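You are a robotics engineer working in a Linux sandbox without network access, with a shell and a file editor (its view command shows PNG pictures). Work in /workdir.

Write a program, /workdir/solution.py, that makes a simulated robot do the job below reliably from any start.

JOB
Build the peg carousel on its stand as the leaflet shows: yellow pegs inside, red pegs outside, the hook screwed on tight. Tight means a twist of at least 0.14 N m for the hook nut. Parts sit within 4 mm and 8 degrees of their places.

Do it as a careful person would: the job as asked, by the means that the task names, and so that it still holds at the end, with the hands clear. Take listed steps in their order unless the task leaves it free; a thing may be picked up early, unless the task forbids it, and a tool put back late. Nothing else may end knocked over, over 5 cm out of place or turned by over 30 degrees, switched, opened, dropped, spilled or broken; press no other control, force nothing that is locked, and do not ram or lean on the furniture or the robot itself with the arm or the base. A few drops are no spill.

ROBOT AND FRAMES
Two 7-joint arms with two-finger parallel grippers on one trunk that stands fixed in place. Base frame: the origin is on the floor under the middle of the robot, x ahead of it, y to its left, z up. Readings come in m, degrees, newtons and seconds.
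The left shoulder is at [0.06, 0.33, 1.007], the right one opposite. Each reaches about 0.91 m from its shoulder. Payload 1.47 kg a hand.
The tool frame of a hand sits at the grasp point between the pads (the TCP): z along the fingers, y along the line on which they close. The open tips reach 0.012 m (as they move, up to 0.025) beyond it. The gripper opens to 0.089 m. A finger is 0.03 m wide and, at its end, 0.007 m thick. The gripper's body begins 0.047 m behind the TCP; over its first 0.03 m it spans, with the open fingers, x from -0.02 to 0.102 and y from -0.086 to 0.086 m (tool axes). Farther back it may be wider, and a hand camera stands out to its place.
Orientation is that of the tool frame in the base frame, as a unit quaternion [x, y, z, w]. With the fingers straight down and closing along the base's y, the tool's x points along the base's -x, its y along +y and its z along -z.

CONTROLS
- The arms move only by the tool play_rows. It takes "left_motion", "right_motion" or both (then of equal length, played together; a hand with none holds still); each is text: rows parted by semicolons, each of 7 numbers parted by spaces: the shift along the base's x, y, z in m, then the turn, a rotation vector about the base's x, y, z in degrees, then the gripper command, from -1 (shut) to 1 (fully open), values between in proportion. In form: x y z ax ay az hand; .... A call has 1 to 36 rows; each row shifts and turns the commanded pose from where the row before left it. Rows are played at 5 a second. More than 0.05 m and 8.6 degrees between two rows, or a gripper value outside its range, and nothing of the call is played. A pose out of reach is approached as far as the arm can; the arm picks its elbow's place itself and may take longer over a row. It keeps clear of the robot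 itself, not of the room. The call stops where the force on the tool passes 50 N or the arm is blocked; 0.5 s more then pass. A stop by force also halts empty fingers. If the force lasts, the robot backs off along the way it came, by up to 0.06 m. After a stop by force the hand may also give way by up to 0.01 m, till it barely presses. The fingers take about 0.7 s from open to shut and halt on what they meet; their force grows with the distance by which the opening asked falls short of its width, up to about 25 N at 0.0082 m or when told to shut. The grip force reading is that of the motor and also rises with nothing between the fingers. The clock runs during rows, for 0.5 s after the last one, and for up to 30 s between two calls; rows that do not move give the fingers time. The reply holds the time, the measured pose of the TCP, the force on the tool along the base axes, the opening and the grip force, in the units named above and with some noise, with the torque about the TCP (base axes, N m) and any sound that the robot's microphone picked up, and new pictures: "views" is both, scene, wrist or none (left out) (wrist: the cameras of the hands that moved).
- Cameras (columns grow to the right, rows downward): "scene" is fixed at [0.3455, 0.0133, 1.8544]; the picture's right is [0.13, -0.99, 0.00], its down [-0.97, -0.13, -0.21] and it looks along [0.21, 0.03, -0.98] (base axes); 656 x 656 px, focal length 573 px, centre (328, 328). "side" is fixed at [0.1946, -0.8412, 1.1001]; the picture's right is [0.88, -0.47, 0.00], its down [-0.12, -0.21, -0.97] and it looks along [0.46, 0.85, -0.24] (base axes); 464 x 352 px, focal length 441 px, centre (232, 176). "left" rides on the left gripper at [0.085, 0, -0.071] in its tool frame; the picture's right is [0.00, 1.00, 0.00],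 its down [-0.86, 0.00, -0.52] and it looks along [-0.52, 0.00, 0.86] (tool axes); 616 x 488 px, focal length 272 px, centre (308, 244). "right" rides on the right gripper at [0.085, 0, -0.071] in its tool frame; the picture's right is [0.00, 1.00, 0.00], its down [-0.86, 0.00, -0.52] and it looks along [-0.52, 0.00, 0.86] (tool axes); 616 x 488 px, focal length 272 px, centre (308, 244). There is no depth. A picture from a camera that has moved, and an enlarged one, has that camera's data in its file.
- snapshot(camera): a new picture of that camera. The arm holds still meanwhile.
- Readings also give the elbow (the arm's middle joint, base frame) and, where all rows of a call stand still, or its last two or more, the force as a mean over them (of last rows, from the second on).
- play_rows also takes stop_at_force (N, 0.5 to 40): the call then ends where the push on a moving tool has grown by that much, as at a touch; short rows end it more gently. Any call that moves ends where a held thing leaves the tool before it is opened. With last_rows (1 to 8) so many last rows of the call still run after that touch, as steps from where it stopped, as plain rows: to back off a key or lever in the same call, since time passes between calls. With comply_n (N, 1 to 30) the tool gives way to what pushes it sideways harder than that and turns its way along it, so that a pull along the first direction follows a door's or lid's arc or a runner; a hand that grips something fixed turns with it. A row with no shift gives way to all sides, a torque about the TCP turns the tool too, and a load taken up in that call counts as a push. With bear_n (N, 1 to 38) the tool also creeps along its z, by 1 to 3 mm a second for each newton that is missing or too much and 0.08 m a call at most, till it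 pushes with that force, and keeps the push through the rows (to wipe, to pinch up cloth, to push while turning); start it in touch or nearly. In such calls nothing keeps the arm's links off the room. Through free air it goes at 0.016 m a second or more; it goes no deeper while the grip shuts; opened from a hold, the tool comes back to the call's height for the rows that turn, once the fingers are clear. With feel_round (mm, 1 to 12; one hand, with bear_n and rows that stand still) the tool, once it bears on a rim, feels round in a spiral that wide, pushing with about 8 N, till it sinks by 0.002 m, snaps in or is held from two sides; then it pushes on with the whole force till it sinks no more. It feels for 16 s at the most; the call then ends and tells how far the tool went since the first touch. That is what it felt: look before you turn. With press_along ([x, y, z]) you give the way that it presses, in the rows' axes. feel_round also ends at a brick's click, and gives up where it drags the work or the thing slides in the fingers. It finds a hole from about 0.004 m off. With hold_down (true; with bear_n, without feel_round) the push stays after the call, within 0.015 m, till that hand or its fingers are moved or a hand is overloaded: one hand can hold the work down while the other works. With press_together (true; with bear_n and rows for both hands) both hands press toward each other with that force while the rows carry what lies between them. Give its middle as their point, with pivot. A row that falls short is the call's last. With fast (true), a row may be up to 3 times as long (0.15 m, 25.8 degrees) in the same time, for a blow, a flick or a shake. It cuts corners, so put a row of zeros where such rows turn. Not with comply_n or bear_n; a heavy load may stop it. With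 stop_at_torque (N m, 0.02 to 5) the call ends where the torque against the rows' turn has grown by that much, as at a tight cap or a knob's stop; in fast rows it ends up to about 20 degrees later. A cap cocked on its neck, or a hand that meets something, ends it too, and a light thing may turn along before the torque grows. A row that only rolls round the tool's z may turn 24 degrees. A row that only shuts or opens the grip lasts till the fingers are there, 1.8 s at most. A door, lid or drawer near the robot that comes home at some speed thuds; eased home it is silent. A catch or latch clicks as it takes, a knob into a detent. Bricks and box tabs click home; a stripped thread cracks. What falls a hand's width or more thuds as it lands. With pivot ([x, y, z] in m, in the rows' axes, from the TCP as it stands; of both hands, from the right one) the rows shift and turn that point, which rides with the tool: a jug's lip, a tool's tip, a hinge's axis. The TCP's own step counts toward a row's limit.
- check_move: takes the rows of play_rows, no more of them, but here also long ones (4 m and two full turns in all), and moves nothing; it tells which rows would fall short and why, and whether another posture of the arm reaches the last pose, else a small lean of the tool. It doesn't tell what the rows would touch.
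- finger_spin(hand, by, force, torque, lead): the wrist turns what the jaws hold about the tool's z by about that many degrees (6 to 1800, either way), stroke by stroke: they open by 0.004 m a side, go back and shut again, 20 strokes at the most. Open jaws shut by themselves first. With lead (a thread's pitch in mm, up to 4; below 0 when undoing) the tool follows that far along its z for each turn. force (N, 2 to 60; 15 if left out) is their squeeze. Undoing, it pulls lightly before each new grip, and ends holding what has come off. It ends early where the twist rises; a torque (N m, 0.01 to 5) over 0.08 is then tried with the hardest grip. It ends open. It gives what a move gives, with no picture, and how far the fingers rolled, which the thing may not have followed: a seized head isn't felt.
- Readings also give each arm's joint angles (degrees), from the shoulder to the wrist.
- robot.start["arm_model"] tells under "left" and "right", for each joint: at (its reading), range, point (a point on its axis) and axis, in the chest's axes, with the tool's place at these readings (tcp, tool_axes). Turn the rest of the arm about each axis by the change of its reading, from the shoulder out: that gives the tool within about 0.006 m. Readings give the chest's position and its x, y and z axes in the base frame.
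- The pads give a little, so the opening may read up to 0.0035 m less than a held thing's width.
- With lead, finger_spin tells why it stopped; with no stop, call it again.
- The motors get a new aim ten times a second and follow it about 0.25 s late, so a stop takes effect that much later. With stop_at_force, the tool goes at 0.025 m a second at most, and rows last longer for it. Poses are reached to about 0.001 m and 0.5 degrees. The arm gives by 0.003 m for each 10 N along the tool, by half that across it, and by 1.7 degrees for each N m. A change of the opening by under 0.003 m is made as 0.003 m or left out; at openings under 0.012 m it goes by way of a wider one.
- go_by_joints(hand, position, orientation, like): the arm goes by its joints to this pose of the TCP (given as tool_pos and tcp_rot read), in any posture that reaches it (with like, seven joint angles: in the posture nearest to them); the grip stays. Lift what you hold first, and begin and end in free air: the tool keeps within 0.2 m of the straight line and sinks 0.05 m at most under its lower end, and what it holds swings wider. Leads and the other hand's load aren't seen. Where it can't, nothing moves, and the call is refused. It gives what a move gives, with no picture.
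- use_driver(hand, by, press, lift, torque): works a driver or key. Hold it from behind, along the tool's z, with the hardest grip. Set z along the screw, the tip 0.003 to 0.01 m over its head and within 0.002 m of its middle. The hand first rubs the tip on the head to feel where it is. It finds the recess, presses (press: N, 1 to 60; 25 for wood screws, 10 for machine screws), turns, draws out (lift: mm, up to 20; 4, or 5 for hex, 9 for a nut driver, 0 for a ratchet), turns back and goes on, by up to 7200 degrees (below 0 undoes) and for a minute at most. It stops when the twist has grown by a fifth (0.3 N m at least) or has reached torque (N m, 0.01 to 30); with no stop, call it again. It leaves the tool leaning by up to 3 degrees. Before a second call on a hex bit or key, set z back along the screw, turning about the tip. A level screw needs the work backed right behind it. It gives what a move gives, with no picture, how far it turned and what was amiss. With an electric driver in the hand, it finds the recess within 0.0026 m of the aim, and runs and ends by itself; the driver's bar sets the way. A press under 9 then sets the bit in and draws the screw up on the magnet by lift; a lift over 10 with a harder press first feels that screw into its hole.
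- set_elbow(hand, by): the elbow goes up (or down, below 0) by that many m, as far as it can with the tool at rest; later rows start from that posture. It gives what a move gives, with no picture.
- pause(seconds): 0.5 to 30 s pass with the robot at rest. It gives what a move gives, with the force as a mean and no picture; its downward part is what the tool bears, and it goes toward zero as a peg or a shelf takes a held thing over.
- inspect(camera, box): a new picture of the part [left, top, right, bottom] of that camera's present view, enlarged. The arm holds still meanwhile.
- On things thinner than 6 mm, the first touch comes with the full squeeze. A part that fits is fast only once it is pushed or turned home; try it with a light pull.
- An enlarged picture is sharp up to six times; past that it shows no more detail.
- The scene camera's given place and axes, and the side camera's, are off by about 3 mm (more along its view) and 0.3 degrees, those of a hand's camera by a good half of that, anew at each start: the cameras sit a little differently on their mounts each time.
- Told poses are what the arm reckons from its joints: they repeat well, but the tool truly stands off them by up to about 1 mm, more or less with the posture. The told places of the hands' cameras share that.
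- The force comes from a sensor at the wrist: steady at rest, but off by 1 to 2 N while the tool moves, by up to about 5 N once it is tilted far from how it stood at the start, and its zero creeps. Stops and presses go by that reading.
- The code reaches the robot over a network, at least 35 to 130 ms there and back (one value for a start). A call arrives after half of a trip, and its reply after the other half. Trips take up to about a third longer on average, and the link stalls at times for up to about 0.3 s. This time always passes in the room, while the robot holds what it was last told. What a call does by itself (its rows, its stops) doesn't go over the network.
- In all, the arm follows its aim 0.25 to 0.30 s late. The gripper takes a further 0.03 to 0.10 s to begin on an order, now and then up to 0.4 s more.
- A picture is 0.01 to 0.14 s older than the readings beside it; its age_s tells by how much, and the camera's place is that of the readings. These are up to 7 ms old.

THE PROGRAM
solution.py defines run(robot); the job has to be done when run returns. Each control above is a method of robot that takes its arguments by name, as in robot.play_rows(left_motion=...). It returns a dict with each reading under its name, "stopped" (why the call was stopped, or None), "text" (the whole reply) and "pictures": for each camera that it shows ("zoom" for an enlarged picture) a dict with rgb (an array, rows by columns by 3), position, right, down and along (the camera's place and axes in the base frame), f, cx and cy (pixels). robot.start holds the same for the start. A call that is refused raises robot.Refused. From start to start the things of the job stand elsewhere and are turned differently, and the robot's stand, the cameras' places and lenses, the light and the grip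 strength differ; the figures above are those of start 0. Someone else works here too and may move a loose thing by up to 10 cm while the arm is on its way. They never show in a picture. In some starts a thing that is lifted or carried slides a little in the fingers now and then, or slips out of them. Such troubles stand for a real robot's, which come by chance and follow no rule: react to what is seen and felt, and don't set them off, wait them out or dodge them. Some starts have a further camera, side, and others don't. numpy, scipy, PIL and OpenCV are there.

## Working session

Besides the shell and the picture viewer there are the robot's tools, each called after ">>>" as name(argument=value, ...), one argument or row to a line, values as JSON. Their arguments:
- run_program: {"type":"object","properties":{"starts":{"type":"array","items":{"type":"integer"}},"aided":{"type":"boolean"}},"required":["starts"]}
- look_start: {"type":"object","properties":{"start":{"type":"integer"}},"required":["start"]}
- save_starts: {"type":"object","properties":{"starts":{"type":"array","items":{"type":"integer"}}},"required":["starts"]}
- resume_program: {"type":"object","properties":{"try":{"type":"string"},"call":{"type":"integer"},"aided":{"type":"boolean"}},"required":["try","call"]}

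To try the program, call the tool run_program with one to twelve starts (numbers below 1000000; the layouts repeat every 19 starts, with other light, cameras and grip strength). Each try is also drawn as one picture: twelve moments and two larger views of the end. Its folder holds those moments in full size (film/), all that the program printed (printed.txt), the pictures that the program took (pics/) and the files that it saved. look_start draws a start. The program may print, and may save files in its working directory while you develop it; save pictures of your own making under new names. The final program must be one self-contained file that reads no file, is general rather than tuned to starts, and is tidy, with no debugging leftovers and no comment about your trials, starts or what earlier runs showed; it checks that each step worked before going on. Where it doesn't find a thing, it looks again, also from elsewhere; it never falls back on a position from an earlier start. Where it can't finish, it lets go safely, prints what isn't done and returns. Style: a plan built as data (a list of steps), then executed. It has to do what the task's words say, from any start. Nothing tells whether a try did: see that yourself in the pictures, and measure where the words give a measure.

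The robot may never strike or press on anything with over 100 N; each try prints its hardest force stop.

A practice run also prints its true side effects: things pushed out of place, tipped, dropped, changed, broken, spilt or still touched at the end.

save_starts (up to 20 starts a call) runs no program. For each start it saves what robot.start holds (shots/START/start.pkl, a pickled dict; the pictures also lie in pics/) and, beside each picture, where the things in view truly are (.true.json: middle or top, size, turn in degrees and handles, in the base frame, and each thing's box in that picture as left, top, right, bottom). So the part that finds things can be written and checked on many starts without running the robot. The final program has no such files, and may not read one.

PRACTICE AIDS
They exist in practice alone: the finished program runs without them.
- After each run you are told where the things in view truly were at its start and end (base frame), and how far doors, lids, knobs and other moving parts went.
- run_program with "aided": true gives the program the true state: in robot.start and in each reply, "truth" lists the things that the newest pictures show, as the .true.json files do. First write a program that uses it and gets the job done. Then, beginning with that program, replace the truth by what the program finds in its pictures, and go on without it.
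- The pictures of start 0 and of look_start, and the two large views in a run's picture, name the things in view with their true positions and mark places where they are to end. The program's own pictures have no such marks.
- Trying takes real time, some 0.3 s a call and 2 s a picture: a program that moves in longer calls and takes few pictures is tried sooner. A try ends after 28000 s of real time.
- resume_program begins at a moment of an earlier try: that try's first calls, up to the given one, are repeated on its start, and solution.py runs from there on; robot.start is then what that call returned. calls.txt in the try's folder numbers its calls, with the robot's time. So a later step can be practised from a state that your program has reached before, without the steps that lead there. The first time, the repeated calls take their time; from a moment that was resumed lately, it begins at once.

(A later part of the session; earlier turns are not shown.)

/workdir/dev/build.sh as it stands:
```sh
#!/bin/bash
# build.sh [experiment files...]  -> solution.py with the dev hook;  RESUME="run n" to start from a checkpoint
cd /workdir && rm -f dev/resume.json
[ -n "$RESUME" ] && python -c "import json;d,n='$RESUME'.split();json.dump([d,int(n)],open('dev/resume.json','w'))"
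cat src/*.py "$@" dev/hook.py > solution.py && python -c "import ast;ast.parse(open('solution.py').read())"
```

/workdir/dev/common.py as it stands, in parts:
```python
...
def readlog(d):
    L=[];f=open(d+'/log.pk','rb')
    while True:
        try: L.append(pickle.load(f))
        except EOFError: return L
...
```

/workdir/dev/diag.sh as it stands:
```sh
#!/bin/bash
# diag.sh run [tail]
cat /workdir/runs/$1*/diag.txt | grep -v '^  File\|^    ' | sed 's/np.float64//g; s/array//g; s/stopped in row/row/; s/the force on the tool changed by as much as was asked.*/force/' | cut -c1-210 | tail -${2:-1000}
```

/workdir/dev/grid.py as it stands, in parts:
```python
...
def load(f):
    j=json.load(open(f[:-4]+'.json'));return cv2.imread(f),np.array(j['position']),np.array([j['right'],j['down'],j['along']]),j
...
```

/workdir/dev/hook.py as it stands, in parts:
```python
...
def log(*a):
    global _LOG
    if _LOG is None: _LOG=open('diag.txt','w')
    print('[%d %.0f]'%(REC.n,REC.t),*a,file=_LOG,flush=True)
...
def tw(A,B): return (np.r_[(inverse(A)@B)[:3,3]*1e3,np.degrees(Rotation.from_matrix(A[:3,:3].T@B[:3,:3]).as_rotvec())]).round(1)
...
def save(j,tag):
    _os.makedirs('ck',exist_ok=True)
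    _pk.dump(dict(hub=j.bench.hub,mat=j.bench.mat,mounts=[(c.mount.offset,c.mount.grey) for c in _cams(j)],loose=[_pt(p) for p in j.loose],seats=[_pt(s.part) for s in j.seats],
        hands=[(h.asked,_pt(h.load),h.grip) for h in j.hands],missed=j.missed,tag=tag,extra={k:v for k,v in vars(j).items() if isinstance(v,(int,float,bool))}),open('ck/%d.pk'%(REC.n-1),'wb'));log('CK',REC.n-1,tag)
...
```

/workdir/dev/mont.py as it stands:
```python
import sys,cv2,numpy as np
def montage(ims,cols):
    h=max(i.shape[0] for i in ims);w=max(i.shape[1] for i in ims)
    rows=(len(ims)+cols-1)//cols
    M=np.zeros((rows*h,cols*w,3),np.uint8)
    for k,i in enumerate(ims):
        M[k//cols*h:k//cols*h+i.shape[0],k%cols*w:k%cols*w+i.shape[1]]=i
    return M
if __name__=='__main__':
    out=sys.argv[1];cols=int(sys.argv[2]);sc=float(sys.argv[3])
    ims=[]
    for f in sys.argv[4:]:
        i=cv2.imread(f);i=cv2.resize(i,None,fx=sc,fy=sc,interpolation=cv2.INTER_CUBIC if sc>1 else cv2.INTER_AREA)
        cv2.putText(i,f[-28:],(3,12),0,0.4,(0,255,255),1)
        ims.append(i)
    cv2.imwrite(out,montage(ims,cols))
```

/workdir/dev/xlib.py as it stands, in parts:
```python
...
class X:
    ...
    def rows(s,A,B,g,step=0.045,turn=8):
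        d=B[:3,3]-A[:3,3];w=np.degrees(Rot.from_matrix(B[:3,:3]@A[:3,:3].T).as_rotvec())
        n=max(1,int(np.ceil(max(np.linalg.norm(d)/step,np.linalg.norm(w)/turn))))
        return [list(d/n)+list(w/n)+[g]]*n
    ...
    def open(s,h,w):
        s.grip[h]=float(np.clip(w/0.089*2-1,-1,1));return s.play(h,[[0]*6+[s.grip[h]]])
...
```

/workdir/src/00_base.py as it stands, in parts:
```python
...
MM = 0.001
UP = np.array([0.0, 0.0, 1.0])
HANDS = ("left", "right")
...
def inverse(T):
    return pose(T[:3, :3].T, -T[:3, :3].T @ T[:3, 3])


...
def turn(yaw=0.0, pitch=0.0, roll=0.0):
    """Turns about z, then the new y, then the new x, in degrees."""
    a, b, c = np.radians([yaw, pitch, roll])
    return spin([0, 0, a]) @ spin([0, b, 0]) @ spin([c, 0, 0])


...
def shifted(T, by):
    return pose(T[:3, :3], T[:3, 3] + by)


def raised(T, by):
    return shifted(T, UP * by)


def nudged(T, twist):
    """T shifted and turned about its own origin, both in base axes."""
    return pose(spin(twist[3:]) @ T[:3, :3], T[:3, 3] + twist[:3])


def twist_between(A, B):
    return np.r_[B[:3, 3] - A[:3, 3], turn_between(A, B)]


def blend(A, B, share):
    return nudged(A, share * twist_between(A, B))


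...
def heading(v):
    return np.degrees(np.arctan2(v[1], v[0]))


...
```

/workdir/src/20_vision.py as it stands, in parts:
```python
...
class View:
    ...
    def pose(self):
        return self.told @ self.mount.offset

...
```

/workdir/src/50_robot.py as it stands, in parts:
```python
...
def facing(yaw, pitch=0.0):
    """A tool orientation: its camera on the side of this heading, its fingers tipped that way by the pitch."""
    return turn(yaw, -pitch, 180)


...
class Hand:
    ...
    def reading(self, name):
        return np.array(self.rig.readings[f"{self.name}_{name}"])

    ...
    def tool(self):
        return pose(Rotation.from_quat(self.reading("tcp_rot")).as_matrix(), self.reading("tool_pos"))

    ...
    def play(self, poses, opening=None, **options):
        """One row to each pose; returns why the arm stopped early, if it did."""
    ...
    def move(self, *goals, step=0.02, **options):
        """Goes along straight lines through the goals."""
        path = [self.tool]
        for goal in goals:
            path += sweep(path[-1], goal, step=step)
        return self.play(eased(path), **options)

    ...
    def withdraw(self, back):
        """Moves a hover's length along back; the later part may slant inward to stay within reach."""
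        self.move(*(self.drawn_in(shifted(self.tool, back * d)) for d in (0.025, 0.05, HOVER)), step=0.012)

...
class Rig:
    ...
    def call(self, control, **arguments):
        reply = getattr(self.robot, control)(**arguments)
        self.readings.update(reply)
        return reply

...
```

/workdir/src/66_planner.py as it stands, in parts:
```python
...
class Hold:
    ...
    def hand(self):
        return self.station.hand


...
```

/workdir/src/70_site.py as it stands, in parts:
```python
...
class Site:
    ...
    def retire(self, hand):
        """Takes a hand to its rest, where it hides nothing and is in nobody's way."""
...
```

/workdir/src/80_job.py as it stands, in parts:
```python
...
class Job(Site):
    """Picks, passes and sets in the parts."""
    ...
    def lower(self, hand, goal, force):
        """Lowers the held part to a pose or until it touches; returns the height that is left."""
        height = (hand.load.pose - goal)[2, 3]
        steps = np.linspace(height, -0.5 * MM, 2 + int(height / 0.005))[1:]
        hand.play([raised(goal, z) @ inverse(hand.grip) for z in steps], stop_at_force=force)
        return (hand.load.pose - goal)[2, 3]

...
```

```bash
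cd /workdir && cat runs/015*/diag.txt | grep -v CK | cut -c1-250
```

```text
[246 448]    hook 0.91 [-0.  -0.7 20.2] [[1.5, -2.8], [1.8, -3.1], [1.3, -2.6], [1.8, -2.9], [2.1, -2.6], [2.0, -2.8]]
[247 450] shut xyz [-0.1 -1.1 85.2] F [-0.7  0.8  0.1] T [0.   0.06 0.  ] q [ 23.1  44.  -17.6] op 0.008
[248 460] turned 0 xyz [-0.1 -1.4 84.8] F [-0.9  1.9  0.5] T [0.03 0.11 0.  ] q [ -1.5  43.2 155. ] op 0.008
[251 464] shut xyz [-0.1 -0.8 84.5] F [-0.4  0.4  0.1] T [-0.03  0.04 -0.01] q [ 22.5  44.2 -18.2] op 0.008
[252 474] turned 1 xyz [ 0.2 -1.3 84.1] F [-0.5  1.1  0.3] T [-0.05  0.19  0.03] q [ -1.8  44.2 154.8] op 0.008
[255 479] shut xyz [-0.1 -1.5 83.5] F [-0.4  0.4  0.1] T [0.02 0.05 0.02] q [ 22.4  44.3 -17.8] op 0.008
[256 484] turned 2 xyz [ 0.  -0.9 83.1] F [0.1 1.8 0. ] T [0.13 0.04 0.01] q [ -2.5  44.9 154.9] op 0.008
[259 489] shut xyz [-0.1 -0.7 83.5] F [-1.4  1.2  0.2] T [0.08 0.05 0.01] q [ 25.6  43.3 -17.4] op 0.008
[260 496] turned 3 xyz [ 0.4 -1.2 83. ] F [-1.4  1.6  0.7] T [-0.04  0.14 -0.01] q [ -3.1  43.9 154.9] op 0.008
[263 499]    hook 0.90 [-0.2 -0.5 17.8] [[1.5, -3.7], [1.7, -4.2], [1.5, -3.9], [1.7, -4.1], [2.2, -4.0], [1.9, -3.8]]
[264 501] shut xyz [-0.7 -1.2 81.9] F [-0.3  0.9  0. ] T [-0.02  0.09 -0.01] q [ 24.7  44.7 -17.3] op 0.008
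[265 510] turned 4 xyz [ 0.2 -1.  81.9] F [-1.2  0.4  0.3] T [-0.02  0.16  0.03] q [ -0.1  43.8 155.5] op 0.008
[268 516] shut xyz [-0.5 -1.6 81.8] F [-1.1  1.   0.1] T [0.03 0.03 0.02] q [ 23.7  45.1 -17.4] op 0.008
[269 521] turned 5 xyz [ 0.3 -1.1 81.6] F [0.1 2.4 0.3] T [0.05 0.04 0.01] q [ -1.4  44.7 154.9] op 0.008
[272 526] shut xyz [-0.3 -0.4 81.3] F [-0.5  0.6  0. ] T [0.   0.03 0.01] q [ 26.2  45.  -16.7] op 0.008
[273 532] turned 6 xyz [-0.1 -1.  80.8] F [-0.5  2.9  0.3] T [0.22 0.13 0.03] q [ -3.   45.1 154.9] op 0.008
[276 537] shut xyz [-0.5 -0.7 80.2] F [-0.3  0.4  0.4] T [ 0.    0.01 -0.01] q [ 24.8  45.9 -17.1] op 0.008
[277 546] turned 7 xyz [-0.1 -1.  79.9] F [-0.4  0.6  0.5] T [-0.09  0.18  0.02] q [ -0.6  45.6 155.3] op 0.008
[280 550]    hook 0.97 [-0.5 -0.5 14.9] [[1.6, -4.2], [1.7, -4.6], [1.7, -4.2], [1.8, -4.4], [2.2, -4.7], [1.9, -4.2]]
[281 552] shut xyz [-0.2 -1.4 79.4] F [-1.5  1.6  0.3] T [0.01 0.06 0.03] q [ 27.   45.3 -16.1] op 0.008
[282 557] turned 8 xyz [-0.2 -0.9 79.5] F [-0.4  1.8  0.1] T [0.11 0.06 0.  ] q [ -2.   44.8 155.2] op 0.008
[285 562] shut xyz [ 0.4 -0.7 78.9] F [-0.5  0.9  0. ] T [-0.04  0.01  0.01] q [ 25.9  43.9 -16.9] op 0.008
[286 570] turned 9 xyz [-0.1 -1.4 78.8] F [-0.2  0.7 -0.1] T [-0.02 -0.01  0.02] q [  0.9  44.6 155.9] op 0.008
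[289 576] shut xyz [ 0.  -0.7 79.8] F [-1.1  0.5  0. ] T [ 0.03 -0.03  0.  ] q [ 24.7  44.4 -17.4] op 0.008
[290 583]    stop: stopped in row 20 (right hand): the torque grew by the amount asked; the commanded pose is now the measured one
[290 583] turned 10 xyz [-0.1 -1.2 79.5] F [0.  1.8 1.2] T [0.   0.   0.06] q [13.5 44.6 74.3] op 0.008
[291 584] paused xyz [-0.2 -1.1 79.5] F [0.2 0.7 0.3] T [-0.05 -0.02  0.09] q [13.5 44.6 74.2] op 0.008
[292 584]    hook 0.80 [ 0.4 -1.9 14.3] [[-0.3, -4.6], [0.8, -4.7], [-0.2, -5.0], [0.7, -3.7], [0.6, -4.5]]
```

```bash
cd /workdir && cat > dev/x9.py <<'E'
def run(robot):
    j=Job(robot);hand=j.rig.hands['right']
    hand.load=None
    for k in range(22):
        T=hand.tool
        hand.play([T@pose(turn(4))])
        a=hand.reading('torque')[2]
        b=[]
        for i in range(2):
            j.rig.call('pause',seconds=0.5);b.append(hand.reading('torque')[2])
        log(k,'yaw %.1f'%heading(hand.tool[:,0]),a,b,hand.reading('contact_force'),hand.reading('opening'))
        if k==0: log(j.rig.readings['text'][-700:])
        if min(b)>.45: break
    hand.play([],0.06)
    j.rig.call('pause',seconds=0.5);log(hand.reading('torque'))
    hand.withdraw(UP)
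    j.retire(hand)
    save(j,'end')
E
RESUME="015_start0 291" dev/build.sh dev/x9.py; ls runs/015*/ck | tail -3
```

```text
284.pk
288.pk
291.pk
```

>>> resume_program(
  try="015_start0",
  call=291,
)

```text
start 0: the program ran to its end; ended at 598 s after 7 calls; force stops 0; side effects: none; picture: runs/016_start0/film.png
truly, at the start (base frame, m): carousel arm middle [0.788, 0.211, 0.756], turned 65.0 degrees; hanging peg middle [0.485, -0.372, 0.77], turned -31.0 degrees; hanging peg middle [0.663, -0.309, 0.779], turned 42.0 degrees; carousel arm middle [0.531, 0.239, 0.754], turned 161.0 degrees; hanging peg middle [0.718, -0.161, 0.779], turned -52.0 degrees; hanging peg middle [0.737, -0.261, 0.779], turned 159.0 degrees; carousel arm middle [0.712, 0.311, 0.771], turned 6.0 degrees; hanging peg middle [0.62, -0.43, 0.779], turned -54.0 degrees; hanging peg middle [0.523, -0.034, 0.779], turned 48.0 degrees; carousel arm middle [0.675, 0.258, 0.768], turned 0.0 degrees; hanging peg middle [0.58, -0.419, 0.779], turned -84.0 degrees; hanging peg middle [0.542, -0.294, 0.779], turned 74.0 degrees; carousel arm middle [0.613, 0.421, 0.756], turned 172.0 degrees; hanging peg middle [0.732, -0.113, 0.779], turned 92.0 degrees; hanging peg middle [0.744, -0.329, 0.779], turned -150.0 degrees; carousel arm middle [0.626, 0.107, 0.756], turned 12.0 degrees
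truly, at the end (base frame, m): carousel arm middle [0.613, -0.043, 0.815], turned -154.0 degrees; hanging peg middle [0.485, -0.372, 0.77], turned -31.0 degrees; hanging peg middle [0.663, -0.309, 0.779], turned 42.0 degrees; carousel arm middle [0.619, 0.032, 0.815], turned 146.0 degrees; hanging peg middle [0.718, -0.161, 0.779], turned -52.0 degrees; hanging peg middle [0.737, -0.261, 0.779], turned 159.0 degrees; carousel arm middle [0.674, -0.084, 0.815], turned -95.0 degrees; hanging peg middle [0.62, -0.43, 0.779], turned -54.0 degrees; hanging peg middle [0.523, -0.034, 0.779], turned 48.0 degrees; carousel arm middle [0.687, 0.064, 0.815], turned 85.0 degrees; hanging peg middle [0.58, -0.419, 0.779], turned -84.0 degrees; hanging peg middle [0.542, -0.294, 0.779], turned 74.0 degrees; carousel arm middle [0.741, -0.052, 0.815], turned -34.0 degrees; hanging peg middle [0.732, -0.113, 0.779], turned 92.0 degrees; hanging peg middle [0.744, -0.329, 0.779], turned -150.0 degrees; carousel arm middle [0.747, 0.022, 0.815], turned 26.0 degrees
real 24 s, cpu 1 s, calls 299
```

```bash
cd /workdir && cat runs/016*/diag.txt | cut -c1-250
```

```text
[295 588] 0 yaw -46.2 0.58 [np.float64(0.56), np.float64(0.56)] [-1.5  0.   2.7] 0.0084
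[295 588] ontact_force: [-0.2, 0.3, -0.7]
left_mean force: [-0.19, 0.19, -0.53]
left_torque: [-0.06, -0.02, 0.0]
left_opening: 0.0243
left_grasp_force: 0.1
left_joint angles: [-20.8, -30.9, -10.9, 138.1, -5.8, 72.2, -28.2]
left_elbow: [-0.043, 0.302, 1.2851]
right_tool_pos: [0.6799, -0.0112, 0.8972]
right_tcp_rot: [0.92, -0.392, -0.004, 0.001]
right_contact_force: [-1.5, 0.0, 2.7]
right_mean force: [-1.38, 0.0, 2.67]
right_torque: [-0.19, 0.09, 0.56]
right_opening: 0.0084
right_grasp_force: 25.1
right_joint angles: [21.9, 56.6, 12.9, 43.7, -10.6, 81.0, 77.1]
right_elbow: [0.3089, -0.2181, 1.1261]
chest position: [-0.0, 0.0, 1.0069]
chest axes: [[1.0, 0.0, 0.0001], [0.0, 1.0, 0.0], [-0.0001, 0.0, 1.0]]
[297 591] [-0.06 -0.03 -0.01]
[299 598] CK 298 end
```

```bash
cd /workdir && cat > dev/x9.py <<'E'
def run(robot):
    j=Job(robot);hand=j.rig.hands['right']
    hand.load=None
    yaw=heading(hand.tool[:,0]);z=hand.tool[2,3];log(yaw)
    at=lambda y,z:pose(facing(y),(0.6804,-0.011,z))
    hand.play([at(yaw+(-22-yaw)*(i+1)/12,z) for i in range(12)])
    for k in range(26):
        hand.play([at(-22-1.5*(k+1),z)])
        a=hand.reading('torque')[2]
        log(k,'yaw %.1f'%heading(hand.tool[:,0]),a,hand.reading('contact_force'),hand.reading('opening'))
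        if a>1.0: break
    hand.play([],0.06)
    hand.withdraw(UP)
E
RESUME="015_start0 288" dev/build.sh dev/x9.py; python - <<'E'
exec(open('/workdir/dev/common.py').read())
for n,name,k,rep,t in readlog('/workdir/runs/015_start0')[-4:]:
    print(n,name,heading(Rotation.from_quat(rep['right_tcp_rot']).as_matrix()[:,0]),rep['right_torque'],rep['text'][:200] if n==289 else '')
E
```

```text
288 play_rows 51.695175484124796 [0.03, -0.03, 0.0] 
289 play_rows -43.32614420221477 [0.0, 0.0, 0.06] t: 582.8
left_tool_pos: [0.3286, 0.5112, 1.0078]
left_tcp_rot: [1.0, 0.002, 0.001, 0.0]
left_contact_force: [-0.2, 0.1, -0.6]
left_torque: [-0.04, -0.02, 0.0]
left_opening: 0.0243
left_grasp_force: 0.
290 pause -43.17793164224908 [-0.05, -0.02, 0.09] Traceback (most recent call last):
  File "<stdin>", line 3, in <module>
KeyError: 'right_tcp_rot'
```

>>> resume_program(
  try="015_start0",
  call=288,
)

```text
start 0: the program ran to its end; ended at 605 s after 29 calls; force stops 0; side effects: none; picture: runs/017_start0/film.png
truly, at the start (base frame, m): carousel arm middle [0.788, 0.211, 0.756], turned 65.0 degrees; hanging peg middle [0.485, -0.372, 0.77], turned -31.0 degrees; hanging peg middle [0.663, -0.309, 0.779], turned 42.0 degrees; carousel arm middle [0.531, 0.239, 0.754], turned 161.0 degrees; hanging peg middle [0.718, -0.161, 0.779], turned -52.0 degrees; hanging peg middle [0.737, -0.261, 0.779], turned 159.0 degrees; carousel arm middle [0.712, 0.311, 0.771], turned 6.0 degrees; hanging peg middle [0.62, -0.43, 0.779], turned -54.0 degrees; hanging peg middle [0.523, -0.034, 0.779], turned 48.0 degrees; carousel arm middle [0.675, 0.258, 0.768], turned 0.0 degrees; hanging peg middle [0.58, -0.419, 0.779], turned -84.0 degrees; hanging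 peg middle [0.542, -0.294, 0.779], turned 74.0 degrees; carousel arm middle [0.613, 0.421, 0.756], turned 172.0 degrees; hanging peg middle [0.732, -0.113, 0.779], turned 92.0 degrees; hanging peg middle [0.744, -0.329, 0.779], turned -150.0 degrees; carousel arm middle [0.626, 0.107, 0.756], turned 12.0 degrees
truly, at the end (base frame, m): carousel arm middle [0.613, -0.043, 0.815], turned -154.0 degrees; hanging peg middle [0.485, -0.372, 0.77], turned -31.0 degrees; hanging peg middle [0.663, -0.309, 0.779], turned 42.0 degrees; carousel arm middle [0.619, 0.032, 0.815], turned 146.0 degrees; hanging peg middle [0.718, -0.161, 0.779], turned -52.0 degrees; hanging peg middle [0.737, -0.261, 0.779], turned 159.0 degrees; carousel arm middle [0.674, -0.084, 0.815], turned -95.0 degrees; hanging peg middle [0.62, -0.43, 0.779], turned -54.0 degrees; hanging peg middle [0.523, -0.034, 0.779], turned 48.0 degrees; carousel arm middle [0.687, 0.064, 0.815], turned 85.0 degrees; hanging peg middle [0.58, -0.419, 0.779], turned -84.0 degrees; hanging peg middle [0.542, -0.294, 0.779], turned 74.0 degrees; carousel arm middle [0.741, -0.053, 0.815], turned -34.0 degrees; hanging peg middle [0.732, -0.113, 0.779], turned 92.0 degrees; hanging peg middle [0.744, -0.329, 0.779], turned -150.0 degrees; carousel arm middle [0.747, 0.022, 0.815], turned 26.0 degrees
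real 121 s, cpu 1 s, calls 318
```

```bash
cd /workdir && cat runs/017*/diag.txt | cut -c1-250
```

```text
[289 576] 51.695175484124796
[291 580] 0 yaw -23.2 0.02 [-1.7  2.5  1.1] 0.008
[292 581] 1 yaw -25.0 0.03 [-2.2  2.3  1. ] 0.008
[293 582] 2 yaw -26.5 0.03 [-1.8  2.4  0.2] 0.008
[294 582] 3 yaw -28.1 0.02 [-2.8  3.   0.3] 0.008
[295 583] 4 yaw -29.5 0.02 [-3.5  2.6  0.8] 0.008
[296 584] 5 yaw -31.0 0.03 [-2.7  3.7 -1. ] 0.008
[297 585] 6 yaw -32.3 0.03 [-3.2  3.2  0.1] 0.008
[298 586] 7 yaw -34.2 0.02 [-1.9  3.5 -1. ] 0.008
[299 586] 8 yaw -35.6 0.02 [-3.3  2.5  0.1] 0.008
[300 587] 9 yaw -36.8 0.02 [-2.   3.  -0.9] 0.008
[301 588] 10 yaw -38.6 0.02 [-1.8  2.  -0.7] 0.008
[302 589] 11 yaw -39.9 0.03 [-1.2  1.2 -1.5] 0.008
[303 590] 12 yaw -41.5 0.02 [-1.3  0.4 -2.5] 0.008
[304 591] 13 yaw -42.8 0.14 [ 0.8  0.2 -2.2] 0.008
[305 591] 14 yaw -44.2 0.37 [ 0.  -2.2  0.3] 0.008
[306 592] 15 yaw -45.5 0.56 [ 0.5 -2.4  0.7] 0.0084
[307 593] 16 yaw -47.3 0.69 [-0.3 -2.3  1.5] 0.0091
[308 594] 17 yaw -48.8 0.75 [-0.9 -2.9  2.7] 0.0095
[309 595] 18 yaw -50.7 0.79 [-2.4 -3.1  4.5] 0.0106
[310 596] 19 yaw -51.7 0.8 [-2.5 -2.8  4.3] 0.011
[311 596] 20 yaw -53.7 0.84 [-4.2 -2.8  5.6] 0.0125
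[312 597] 21 yaw -54.7 0.84 [-3.  -1.4  4.6] 0.0129
[313 598] 22 yaw -56.6 0.87 [-2.9 -0.6  5.1] 0.0141
[314 599] 23 yaw -58.0 0.9 [-3.4 -0.8  5.1] 0.0148
[315 600] 24 yaw -59.2 0.96 [-2.9 -0.7  4.9] 0.0152
[316 600] 25 yaw -60.8 1.0 [-3.8 -0.7  4.2] 0.016
```

```bash
cd /workdir && cat > dev/x10.py <<'E'
def st(j,h,tag):
    r=j.rig.call('pause',seconds=0.5)
    log(tag,'z %.2f'%((h.tool@h.grip-j.bench.hub)[2,3]*1e3),'F',h.reading('mean force'),'T',h.reading('torque'),'q7',h.reading('joint angles')[6],'op',h.reading('opening'))
def run(robot):
    j=Job(robot);hand=j.rig.hands['right']
    goal0=pose(turn(heading(hand.load.pose[:,0])),(0.6804,-0.011,0.8295))
    for off,deg in (((0,0),0),((0,0),45),((0,0),135),((0.002,0),135),((0,0.0035),135)):
        log('====',off,deg)
        goal=shifted(goal0,(*off,0))
        hand.move(raised(goal,.018)@inverse(hand.grip));st(j,hand,'free')
        left=j.lower(hand,goal,3)
        start=raised(goal,left)
        path=[nudged(start,np.array((0,0,0,0,0,-a)))@inverse(hand.grip) for a in np.radians(np.arange(0,deg+1,7.5))]
        hand.play(path,bear_n=4,stop_at_torque=.1);st(j,hand,'turned')
        T=hand.tool
        for d in (1,2,3):
            hand.play([raised(T,d*MM)]);st(j,hand,'pull %d'%d)
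        hand.play([T])
        if deg: hand.play(path[::-1]+[nudged(start,np.array((0,0,0,0,0,a)))@inverse(hand.grip) for a in np.radians([7.5,15,22])])
        T=hand.tool
        hand.play([raised(T,d*MM) for d in (1,2,3,4)],stop_at_force=5);st(j,hand,'off')
E
RESUME="014_start0 223" dev/build.sh dev/x10.py
```

```text
(no output)
```

>>> resume_program(
  try="014_start0",
  call=223,
)

```text
start 0: the program crashed; ended at 472 s after 42 calls; force stops 0; side effects: carousel hook is still touched; picture: runs/018_start0/film.png
truly, at the start (base frame, m): carousel arm middle [0.788, 0.211, 0.756], turned 65.0 degrees; hanging peg middle [0.485, -0.372, 0.77], turned -31.0 degrees; hanging peg middle [0.663, -0.309, 0.779], turned 42.0 degrees; carousel arm middle [0.531, 0.239, 0.754], turned 161.0 degrees; hanging peg middle [0.718, -0.161, 0.779], turned -52.0 degrees; hanging peg middle [0.737, -0.261, 0.779], turned 159.0 degrees; carousel arm middle [0.712, 0.311, 0.771], turned 6.0 degrees; hanging peg middle [0.62, -0.43, 0.779], turned -54.0 degrees; hanging peg middle [0.523, -0.034, 0.779], turned 48.0 degrees; carousel arm middle [0.675, 0.258, 0.768], turned 0.0 degrees; hanging peg middle [0.58, -0.419, 0.779], turned -84.0 degrees; hanging peg middle [0.542, -0.294, 0.779], turned 74.0 degrees; carousel arm middle [0.613, 0.421, 0.756], turned 172.0 degrees; hanging peg middle [0.732, -0.113, 0.779], turned 92.0 degrees; hanging peg middle [0.744, -0.329, 0.779], turned -150.0 degrees; carousel arm middle [0.626, 0.107, 0.756], turned 12.0 degrees
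truly, at the end (base frame, m): carousel arm middle [0.617, -0.049, 0.814], turned -148.0 degrees; hanging peg middle [0.485, -0.372, 0.77], turned -31.0 degrees; hanging peg middle [0.663, -0.309, 0.779], turned 42.0 degrees; carousel arm middle [0.614, 0.025, 0.814], turned 152.0 degrees; hanging peg middle [0.718, -0.161, 0.779], turned -52.0 degrees; hanging peg middle [0.737, -0.261, 0.779], turned 159.0 degrees; carousel arm middle [0.683, -0.084, 0.813], turned -88.0 degrees; hanging peg middle [0.62, -0.43, 0.779], turned -54.0 degrees; hanging peg middle [0.523, -0.034, 0.779], turned 48.0 degrees; carousel arm middle [0.678, 0.065, 0.814], turned 92.0 degrees; hanging peg middle [0.58, -0.419, 0.779], turned -84.0 degrees; hanging peg middle [0.542, -0.294, 0.779], turned 74.0 degrees; carousel arm middle [0.746, -0.044, 0.813], turned -28.0 degrees; hanging peg middle [0.732, -0.113, 0.779], turned 92.0 degrees; hanging peg middle [0.744, -0.329, 0.779], turned -150.0 degrees; carousel arm middle [0.743, 0.03, 0.814], turned 32.0 degrees
real 114 s, cpu 0 s, calls 265
Traceback (most recent call last):
  File "solution.py", line 1999, in run
    try: _run(REC)
         ~~~~^^^^^
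  File "solution.py", line 1901, in run
    if deg: hand.play(path[::-1]+[nudged(start,np.array((0,0,0,0,0,a)))@inverse(hand.grip) for a in np.radians([7.5,15,22])])
            ~~~~~~~~~^^^^^^^^^^^^^^^^^^^^^^^^^^^^^^^^^^^^^^^^^^^^^^^^^^^^^^^^^^^^^^^^^^^^^^^^^^^^^^^^^^^^^^^^^^^^^^^^^^^^^^^^
  File "solution.py", line 853, in play
    stopped = self.rig.call("play_rows", **{f"{self.name}_motion": ";".join(rows[first:first + 36])}, **options)["stopped"]
              ~~~~~~~~~~~~~^^^^^^^^^^^^^^^^^^^^^^^^^^^^^^^^^^^^^^^^^^^^^^^^^^^^^^^^^^^^^^^^^^^^^^^^^^^^^^^^^^^^^
  File "solution.py", line 980, in call
    reply = getattr(self.robot, control)(**arguments)
  File "solution.py", line 1923, in f
    try: rep=getattr(s.r,name)(**k)
             ~~~~~~~~~~~~~~~~~^^^^^
Refused: row 1 steps farther than a row can; nothing moved
```

```bash
cd /workdir && dev/diag.sh 018 | grep -v "stop: row"
```

```text
[224 423] ==== (0, 0) 0
[226 426] free z 30.29 F [0.07 0.6  0.35] T [-0.09  0.01  0.  ] q7 -122.9 op 0.008
[227 427]    lowered, left 9.6 [ 0.2 -0.3  0.2] [-0.04 -0.02  0.  ]
[229 429] turned z 21.29 F [-0.11 -0.04  2.88] T [-0.16  0.02 -0.02] q7 -122.1 op 0.008
[231 431] pull 1 z 21.39 F [0.41 0.07 0.83] T [-0.12  0.03 -0.01] q7 -122.1 op 0.008
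[233 433] pull 2 z 23.89 F [0.3  0.53 0.33] T [-0.1   0.02 -0.01] q7 -122.4 op 0.008
[235 435] pull 3 z 23.99 F [0.27 0.53 0.33] T [-0.1   0.   -0.01] q7 -122.4 op 0.008
[238 439] off z 25.19 F [0.22 0.18 0.19] T [-0.02  0.02 -0.01] q7 -121.7 op 0.008
[238 439] ==== (0, 0) 45
[240 442] free z 29.39 F [0.27 0.44 0.36] T [-0.1  -0.01  0.  ] q7 -123.6 op 0.008
[241 443]    lowered, left 9.4 [-0.7 -0.2  0.5] [-0.08 -0.06  0.  ]
[243 446] turned z 21.39 F [-0.7   0.45  4.24] T [-0.13  0.09 -0.02] q7 -78.0 op 0.008
[245 448] pull 1 z 21.39 F [-0.35  0.5   3.33] T [-0.1   0.07 -0.01] q7 -78.0 op 0.008
[247 450] pull 2 z 21.29 F [0.15 0.61 2.85] T [-0.08  0.01 -0.01] q7 -78.0 op 0.008
[249 452] pull 3 z 23.19 F [-0.37  0.11  0.25] T [-0.06  0.09  0.01] q7 -78.3 op 0.008
[253 458] off z 25.79 F [-0.06  0.18 -0.08] T [-0.03 -0.02 -0.01] q7 -145.6 op 0.008
[253 458] ==== (0, 0) 135
[255 461] free z 30.19 F [0.16 0.22 0.29] T [-0.04  0.01 -0.02] q7 -124.1 op 0.008
[256 462]    lowered, left 9.7 [0. 0. 0.] [ 0.02 -0.03 -0.01]
[258 465] turned z 20.99 F [-0.87  0.23  0.73] T [-0.11  0.05 -0.02] q7 -104.6 op 0.008
[260 467] pull 1 z 21.49 F [0.03 0.34 0.39] T [-0.06  0.    0.  ] q7 -104.5 op 0.008
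[262 468] pull 2 z 22.99 F [0.02 0.07 0.25] T [-0.01  0.   -0.01] q7 -104.6 op 0.008
[264 470] pull 3 z 23.99 F [0.   0.23 0.09] T [-0.03  0.01 -0.02] q7 -104.7 op 0.008
[265 472] REFUSED play_rows row 1 steps farther than a row can; nothing moved
[265 472] Traceback (most recent call last):
Refused: row 1 steps farther than a row can; nothing moved
```

```bash
cd /workdir && grep stop runs/018*/diag.txt | cut -c1-330; python - <<'E'
exec(open('/workdir/dev/common.py').read())
for n,name,k,rep,t in readlog('/workdir/runs/018_start0'):
    if n in (241,256,243,245): print(n,name,{a:(b if not isinstance(b,str) else b[:130]) for a,b in k.items()},[l for l in rep['text'].split('\n') if not l.startswith(('left','chest'))])
E
```

```text
[227 427]    stop: stopped in row 4 (right hand): the force on the tool changed by as much as was asked; the commanded pose now lies on the row's line, as far along as t
[241 443]    stop: stopped in row 4 (right hand): the force on the tool changed by as much as was asked; the commanded pose now lies on the row's line, as far along as t
[256 462]    stop: stopped in row 4 (right hand): the force on the tool changed by as much as was asked; the commanded pose now lies on the row's line, as far along as t
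[257 464]    stop: stopped in row 5 (right hand): the torque grew by the amount asked; the commanded pose is now the measured one
    stopped = self.rig.call("play_rows", **{f"{self.name}_motion": ";".join(rows[first:first + 36])}, **options)["stopped"]
241 play_rows {'right_motion': '0.00059 -0.00084 0.00000 0.23800 0.29388 0.11257 -1.00000;0.00003 -0.00004 0.00000 -0.00000 -0.00000 -7.50000 -1.00000;0.00003 -0.', 'bear_n': 4, 'stop_at_torque': 0.1} ['t: 445.2', 'right_tool_pos: [0.6805, -0.0115, 0.903]', 'right_tcp_rot: [0.535, 0.845, 0.009, -0.01]', 'right_contact_force: [-0.7, 0.5, 4.5]', 'right_torque: [-0.13, 0.1, 0.0]', 'right_opening: 0.008', 'right_grasp_force: 24.4', 'right_joint angles: [11.9, 59.1, 37.5, 44.7, -30.3, 82.9, -78.0]', 'right_elbow: [0.32, -0.243, 1.1219]', "right joints allow a turn about the tool's z of: [270.0, -100.0]"]
243 play_rows {'right_motion': '0.00000 0.00000 0.00100 0.00000 0.00000 0.00000 -1.00000'} ['t: 447.1', 'right_tool_pos: [0.6805, -0.0116, 0.903]', 'right_tcp_rot: [0.536, 0.844, 0.009, -0.01]', 'right_contact_force: [-0.4, 0.4, 3.4]', 'right_torque: [-0.08, 0.07, -0.01]', 'right_opening: 0.008', 'right_grasp_force: 24.5', 'right_joint angles: [11.9, 59.0, 37.4, 44.7, -30.2, 82.8, -78.0]', 'right_elbow: [0.32, -0.243, 1.1219]', "right joints allow a turn about the tool's z of: [270.0, -100.0]"]
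245 play_rows {'right_motion': '0.00000 0.00000 0.00200 0.00000 0.00000 0.00000 -1.00000'} ['t: 449.0', 'right_tool_pos: [0.6805, -0.0116, 0.903]', 'right_tcp_rot: [0.536, 0.844, 0.009, -0.01]', 'right_contact_force: [0.1, 0.5, 2.6]', 'right_torque: [-0.06, 0.04, -0.01]', 'right_opening: 0.008', 'right_grasp_force: 25.2', 'right_joint angles: [11.9, 59.0, 37.4, 44.8, -30.2, 82.8, -78.0]', 'right_elbow: [0.32, -0.243, 1.1219]', "right joints allow a turn about the tool's z of: [270.0, -100.0]"]
256 play_rows {'right_motion': '-0.00021 -0.00014 0.00000 0.06446 -0.02336 -0.13271 -1.00000;0.00003 -0.00004 0.00000 -0.00000 -0.00000 -7.50000 -1.00000;0.00003 ', 'bear_n': 4, 'stop_at_torque': 0.1} ['t: 463.7', 'right_tool_pos: [0.6802, -0.0108, 0.9027]', 'right_tcp_rot: [0.33, 0.944, 0.005, -0.008]', 'right_contact_force: [-0.9, 0.3, 0.6]', 'right_torque: [-0.1, 0.06, -0.02]', 'right_opening: 0.008', 'right_grasp_force: 24.7', 'right_joint angles: [13.3, 60.4, 37.0, 41.6, -30.6, 84.9, -104.5]', 'right_elbow: [0.3211, -0.236, 1.1151]', "right joints allow a turn about the tool's z of: [290.0, -70.0]", 'stopped in row 5 (right hand): the torque grew by the amount asked; the commanded pose is now the measured one']
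```

```bash
cd /workdir && cp runs/014_start0/ck/223.pk /tmp/223.pk && mkdir -p runs/018_start0/ck && cp /tmp/223.pk runs/018_start0/ck/255.pk && cat > dev/x10.py <<'E'
def st(j,h,tag):
    log(tag,'z %.2f'%((h.tool@h.grip-j.bench.hub)[2,3]*1e3),'F',h.reading('contact_force'),'T',h.reading('torque'),'q7',h.reading('joint angles')[6],'op',h.reading('opening'),'tilt',tw(pose(turn(heading(h.load.pose[:,0]))),h.load.pose)[3:5])
def run(robot):
    j=Job(robot);hand=j.rig.hands['right']
    hand.load.pose=hand.tool@hand.grip
    start=pose(turn(heading(hand.load.pose[:,0])),(0.6804,-0.011,0.8295));a=0
    for k in range(16):
        start[2,3]=hand.load.pose[2,3]
        angles=a+np.arange(1,2 if k<7 else 5)*7.5;a=angles[-1]
        path=[nudged(start,np.array((0,0,0,0,0,-b)))@inverse(hand.grip) for b in np.radians(angles)]
        hand.play(path,bear_n=4);st(j,hand,'turned %d'%a)
        if abs(hand.reading('torque')[2])>.3: break
        if k in (9,12,15):
            T=hand.tool
            s=hand.play([raised(T,d*MM) for d in (1.5,3,4.5)],stop_at_force=7);st(j,hand,'  pull')
            hand.play([T])
E
RESUME="018_start0 255" dev/build.sh dev/x10.py
```

```text
(no output)
```

>>> resume_program(
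  try="018_start0",
  call=255,
)

```text
start 0: the program ran to its end; ended at 488 s after 22 calls; force stops 0; side effects: carousel hook is still touched; picture: runs/019_start0/film.png
truly, at the start (base frame, m): carousel arm middle [0.788, 0.211, 0.756], turned 65.0 degrees; hanging peg middle [0.485, -0.372, 0.77], turned -31.0 degrees; hanging peg middle [0.663, -0.309, 0.779], turned 42.0 degrees; carousel arm middle [0.531, 0.239, 0.754], turned 161.0 degrees; hanging peg middle [0.718, -0.161, 0.779], turned -52.0 degrees; hanging peg middle [0.737, -0.261, 0.779], turned 159.0 degrees; carousel arm middle [0.712, 0.311, 0.771], turned 6.0 degrees; hanging peg middle [0.62, -0.43, 0.779], turned -54.0 degrees; hanging peg middle [0.523, -0.034, 0.779], turned 48.0 degrees; carousel arm middle [0.675, 0.258, 0.768], turned 0.0 degrees; hanging peg middle [0.58, -0.419, 0.779], turned -84.0 degrees; hanging peg middle [0.542, -0.294, 0.779], turned 74.0 degrees; carousel arm middle [0.613, 0.421, 0.756], turned 172.0 degrees; hanging peg middle [0.732, -0.113, 0.779], turned 92.0 degrees; hanging peg middle [0.744, -0.329, 0.779], turned -150.0 degrees; carousel arm middle [0.626, 0.107, 0.756], turned 12.0 degrees
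truly, at the end (base frame, m): carousel arm middle [0.613, -0.043, 0.816], turned -154.0 degrees; hanging peg middle [0.485, -0.372, 0.77], turned -31.0 degrees; hanging peg middle [0.663, -0.309, 0.779], turned 42.0 degrees; carousel arm middle [0.618, 0.031, 0.816], turned 146.0 degrees; hanging peg middle [0.718, -0.161, 0.779], turned -52.0 degrees; hanging peg middle [0.737, -0.261, 0.779], turned 159.0 degrees; carousel arm middle [0.675, -0.084, 0.816], turned -94.0 degrees; hanging peg middle [0.62, -0.43, 0.779], turned -54.0 degrees; hanging peg middle [0.523, -0.034, 0.779], turned 48.0 degrees; carousel arm middle [0.685, 0.064, 0.816], turned 86.0 degrees; hanging peg middle [0.58, -0.419, 0.779], turned -84.0 degrees; hanging peg middle [0.542, -0.294, 0.779], turned 74.0 degrees; carousel arm middle [0.742, -0.051, 0.816], turned -34.0 degrees; hanging peg middle [0.732, -0.113, 0.779], turned 92.0 degrees; hanging peg middle [0.744, -0.329, 0.779], turned -150.0 degrees; carousel arm middle [0.747, 0.023, 0.816], turned 26.0 degrees
real 77 s, cpu 0 s, calls 278
```

```bash
cd /workdir && dev/diag.sh 019
```

```text
[257 463] turned 7 z 21.09 F [0.  0.7 0.1] T [-0.07  0.07  0.02] q7 -115.9 op 0.008 tilt [-0.   0.3]
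[258 464] turned 15 z 21.19 F [-0.2  0.4  1.4] T [-0.11 -0.01  0.02] q7 -108.8 op 0.008 tilt [ 0.2 -0. ]
[259 465] turned 22 z 21.29 F [-1.   0.5  3.3] T [-0.11  0.01  0.02] q7 -101.5 op 0.008 tilt [-0.1 -0.2]
[260 465] turned 30 z 21.19 F [-1.6  0.1  3.4] T [-0.14  0.13  0.02] q7 -94.1 op 0.008 tilt [-0.1 -0.1]
[261 466] turned 37 z 21.19 F [-2.   0.2  5. ] T [-0.14  0.21  0.03] q7 -87.1 op 0.008 tilt [ 0.2 -0.1]
[262 468] turned 45 z 21.09 F [-2.   0.7  3.3] T [-0.02  0.18  0.01] q7 -79.1 op 0.008 tilt [0.2 0.1]
[263 469] turned 52 z 21.09 F [-3.2  0.5  4.1] T [-0.08  0.27  0.01] q7 -72.0 op 0.008 tilt [0.1 0.1]
[264 470] turned 82 z 20.99 F [-2.9  0.4  4.2] T [-0.1   0.3   0.02] q7 -42.8 op 0.008 tilt [0.1 0.1]
[265 472] turned 112 z 20.69 F [-3.   2.3  2.4] T [0.12 0.29 0.  ] q7 -14.0 op 0.008 tilt [-0.   0.3]
[266 473] turned 142 z 20.49 F [-3.5  2.4  4.3] T [0.07 0.32 0.03] q7 14.8 op 0.008 tilt [0.1 0. ]
[267 474]   pull z 20.69 F [-1.8  3.6  0.3] T [0.24 0.23 0.03] q7 14.5 op 0.008 tilt [0.3 0. ]
[269 476] turned 172 z 20.39 F [-2.   3.4  2.8] T [0.27 0.13 0.  ] q7 43.4 op 0.008 tilt [-0.2  0.3]
[270 478] turned 202 z 20.49 F [-1.4  4.5  4. ] T [0.15 0.07 0.02] q7 72.0 op 0.008 tilt [ 0.2 -0.2]
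[271 480] turned 232 z 20.59 F [-0.2  3.3  4.1] T [0.17 0.01 0.01] q7 100.5 op 0.008 tilt [-0.5  0.1]
[272 481]   pull z 20.58 F [-0.1  3.5  0.2] T [ 0.2  -0.07  0.02] q7 100.4 op 0.008 tilt [-0.3  0.1]
[274 483] turned 262 z 20.29 F [0.8 2.2 4. ] T [0.03 0.04 0.01] q7 128.9 op 0.008 tilt [ 0.1 -0.3]
[275 484] turned 292 z 19.99 F [-0.8 -0.4  4.6] T [-0.18  0.05  0.02] q7 158.1 op 0.008 tilt [-0.2 -0.5]
[276 486] turned 322 z 19.89 F [-1.4  0.   3.2] T [-0.05  0.28 -0.03] q7 176.6 op 0.008 tilt [-0.2 -0.3]
[277 487]   pull z 21.59 F [-0.9 -1.1  0. ] T [-0.11  0.24  0.  ] q7 175.9 op 0.008 tilt [-0.2 -0.2]
```

```bash
cd /workdir && cat > dev/t_cmd.py <<'E'
exec(open('/workdir/dev/common.py').read())
L=readlog(glob.glob('/workdir/runs/'+sys.argv[1]+'*')[0]);R=dict(L[0][3]);cum={h:np.array(R[h+'_tool_pos']) for h in HANDS}
for n,name,k,rep,t in L[1:]:
    prev=dict(R);R.update(rep)
    if name=='go_by_joints': cum[k['hand']]=np.array(k['position']);print(n,'joints',((R[k['hand']+'_tool_pos']-cum[k['hand']])*1e3).round(1))
    if name=='play_rows':
        h='left' if 'left_motion' in k else 'right';rows=np.array([r.split() for r in k[h+'_motion'].split(';')],float);d=rows[:,:3].sum(0)
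        cum[h]=cum[h]+d;m=np.array(R[h+'_tool_pos'])
        if rep['stopped']: cum[h]=m;print(n,'stop',rep['stopped'][:260]);continue
        if n>=int(sys.argv[2]) and n<int(sys.argv[3]): print(n,h[0],len(rows),'d',(d*1e3).round(),'vs cum',((m-cum[h])*1e3).round(1),'vs prev',((m-prev[h+'_tool_pos']-d)*1e3).round(1))
E
python dev/t_cmd.py 010 160 200 | cut -c1-300
```

```text
160 l 30 d [-66. 302. -44.] vs cum [1.5 0.9 0.1] vs prev [1.5 0.9 0.1]
162 l 5 d [ -2.  -2. -59.] vs cum [ 1.4  0.7 -0.3] vs prev [-0.2 -0.2 -0.4]
163 l 4 d [  0.   0. -16.] vs cum [1.1 1.6 0. ] vs prev [-0.3  0.9  0.3]
164 l 1 d [0. 0. 0.] vs cum [1.2 1.2 0.2] vs prev [ 0.1 -0.4  0.2]
165 l 6 d [ 0.  0. 75.] vs cum [ 1.2  1.7 -0.1] vs prev [ 0.   0.5 -0.3]
166 l 17 d [  11. -201.    1.] vs cum [ 0.4  0.5 -0. ] vs prev [-0.8 -1.2  0.1]
168 l 4 d [40. -0. 10.] vs cum [-0.2  1.5 -0.5] vs prev [-0.6  1.  -0.5]
170 l 4 d [-40.  -1. -13.] vs cum [ 0.8  0.8 -0.4] vs prev [ 1.  -0.7  0.1]
171 l 6 d [ -1.   1. -28.] vs cum [0.8 0.9 0.4] vs prev [-0.   0.1  0.8]
172 l 1 d [0. 0. 0.] vs cum [0.7 0.9 0.4] vs prev [-0.1  0.   0. ]
173 l 6 d [ 0.  0. 75.] vs cum [0.5 1.2 0. ] vs prev [-0.2  0.3 -0.4]
175 l 9 d [ 88. 109. -52.] vs cum [ 1.   1.4 -0.4] vs prev [ 0.5  0.2 -0.4]
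177 l 5 d [ -1.  -1. -59.] vs cum [ 0.1  1.3 -0.5] vs prev [-0.9 -0.2 -0.1]
178 l 4 d [  1.   0. -16.] vs cum [ 1.2  0.9 -0.2] vs prev [ 1.1 -0.4  0.3]
179 l 1 d [0. 0. 0.] vs cum [1.2 0.9 0. ] vs prev [0.  0.  0.2]
180 l 6 d [ 0.  0. 75.] vs cum [0.8 0.9 0.1] vs prev [-0.4  0.   0.1]
181 l 28 d [-196. -114.   67.] vs cum [ 0.1  1.5 -0.3] vs prev [-0.7  0.6 -0.4]
183 r 17 d [240. 478.  11.] vs cum [ 1.1 -0.   0. ] vs prev [ 1.1 -0.   0. ]
185 r 5 d [ -1.  17. -56.] vs cum [ 0.4  0.  -0. ] vs prev [-0.7  0.  -0. ]
186 r 4 d [  1.   5. -15.] vs cum [ 0.6 -0.4  0.1] vs prev [ 0.2 -0.4  0.1]
187 r 1 d [0. 0. 0.] vs cum [ 0.3 -0.4  0.2] vs prev [-0.3  0.   0.1]
188 l 1 d [0. 0. 0.] vs cum [-0.5  1.9  0.1] vs prev [-1.  -0.1  0.4]
189 l 6 d [-0. 64. 40.] vs cum [-0.6  2.   0.3] vs prev [-0.1  0.1  0.2]
190 l 17 d [-239.  395.   34.] vs cum [-0.5  1.2 -0.7] vs prev [ 0.2 -0.8 -1. ]
191 r 36 d [ 31. -36. -43.] vs cum [0.8 1.5 0.6] vs prev [0.1 2.  0.5]
192 r 7 d [  3.  -4. -35.] vs cum [1.7 0.8 1.2] vs prev [ 0.9 -0.6  0.6]
194 r 4 d [-20.  35.  10.] vs cum [2.  0.9 1.5] vs prev [0.3 0.  0.3]
196 r 4 d [ 19. -37. -13.] vs cum [1.3 0.8 1.1] vs prev [-0.7 -0.1 -0.4]
197 r 6 d [  1.   0. -27.] vs cum [1.2 1.2 2. ] vs prev [-0.   0.4  0.9]
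198 r 1 d [0. 0. 0.] vs cum [1.2 1.1 1. ] vs prev [ 0.  -0.1 -1.1]
199 r 6 d [ 0.  0. 75.] vs cum [1.5 0.3 1.3] vs prev [ 0.3 -0.8  0.3]
```

```bash
cd /workdir && cat > dev/t_cmd.py <<'E'
exec(open('/workdir/dev/common.py').read())
Ls=[readlog(glob.glob('/workdir/runs/'+r+'*')[0]) for r in ('009','010','011')]
def tool(R,h): return pose(Rotation.from_quat(R[h+'_tcp_rot']).as_matrix(),R[h+'_tool_pos'])
for leak in (1,.6,.4,.25,.15,0):
  E=[]
  for L in Ls:
    R=dict(L[0][3]);cum={h:tool(R,h) for h in HANDS}
    for n,name,k,rep,t in L[1:]:
        R.update(rep)
        if name=='go_by_joints': cum[k['hand']]=pose(Rotation.from_quat(k['orientation']).as_matrix(),k['position'])
        if name=='play_rows':
            h='left' if 'left_motion' in k else 'right';rows=np.array([r.split() for r in k[h+'_motion'].split(';')],float)
            for r in rows: cum[h]=nudged(cum[h],np.r_[r[:3],np.radians(r[3:6])])
            m=tool(R,h)
            if rep['stopped']: cum[h]=m;continue
            if abs(rows[:,:3]).sum()>0: E.append(twist_between(cum[h],m)*[1e3,1e3,1e3,57.3,57.3,57.3])
            cum[h]=blend(cum[h],m,leak)
  E=np.array(E);print(leak,len(E),np.sqrt((E**2).mean(0)).round(2),np.percentile(np.linalg.norm(E[:,:2],axis=1),[50,90,99]).round(2))
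E
python dev/t_cmd.py
```

```text
1 105 [0.56 0.65 0.6  0.18 0.14 0.15] [0.74 1.28 1.78]
0.6 105 [0.56 0.58 0.56 0.16 0.13 0.14] [0.65 1.25 1.78]
0.4 105 [0.59 0.59 0.56 0.16 0.13 0.13] [0.66 1.27 1.79]
0.25 105 [0.64 0.65 0.57 0.15 0.13 0.13] [0.75 1.37 1.89]
0.15 105 [0.73 0.77 0.6  0.15 0.14 0.14] [0.89 1.58 2.28]
0 105 [1.4  1.83 0.76 0.18 0.17 0.15] [1.36 3.86 6.35]
```

```bash
cd /workdir && cat > dev/x10.py <<'E'
def st(j,h,tag):
    log(tag,'xyz',((h.tool@h.grip-G)[:3,3]*1e3).round(1),'F',h.reading('contact_force'),'T',h.reading('torque'))
def run(robot):
    global G
    j=Job(robot);hand=j.rig.hands['right'];hand.load.pose=hand.tool@hand.grip
    G=pose(turn(heading(hand.load.pose[:,0])),(0.6804,-0.011,0.8295))
    for off in ((1.5,0),(-1.5,0),(0,1.5),(0,-1.5),(-2.5,0),(0,2.5),(0,-3.5),(-3.5,0)):
        goal=shifted(G,np.r_[off,0]*MM)
        hand.move(raised(shifted(goal,(0,0,0)),.02)@inverse(hand.grip))
        left=j.lower(hand,goal,3);st(j,hand,'touch %s'%(off,))
        hand.play([hand.tool]*5,bear_n=5);st(j,hand,'   bear')
        if off in ((0,1.5),(0,-3.5),(-3.5,0)):
            hand.play([hand.tool]*3,bear_n=6,feel_round=4);st(j,hand,'   feel')
            log([l for l in j.rig.readings['text'].split('\n') if not l.startswith(('left','chest','right','t:'))])
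        hand.move(raised(hand.tool,.009))
E
RESUME="014_start0 223" dev/build.sh dev/x10.py
```

```text
(no output)
```

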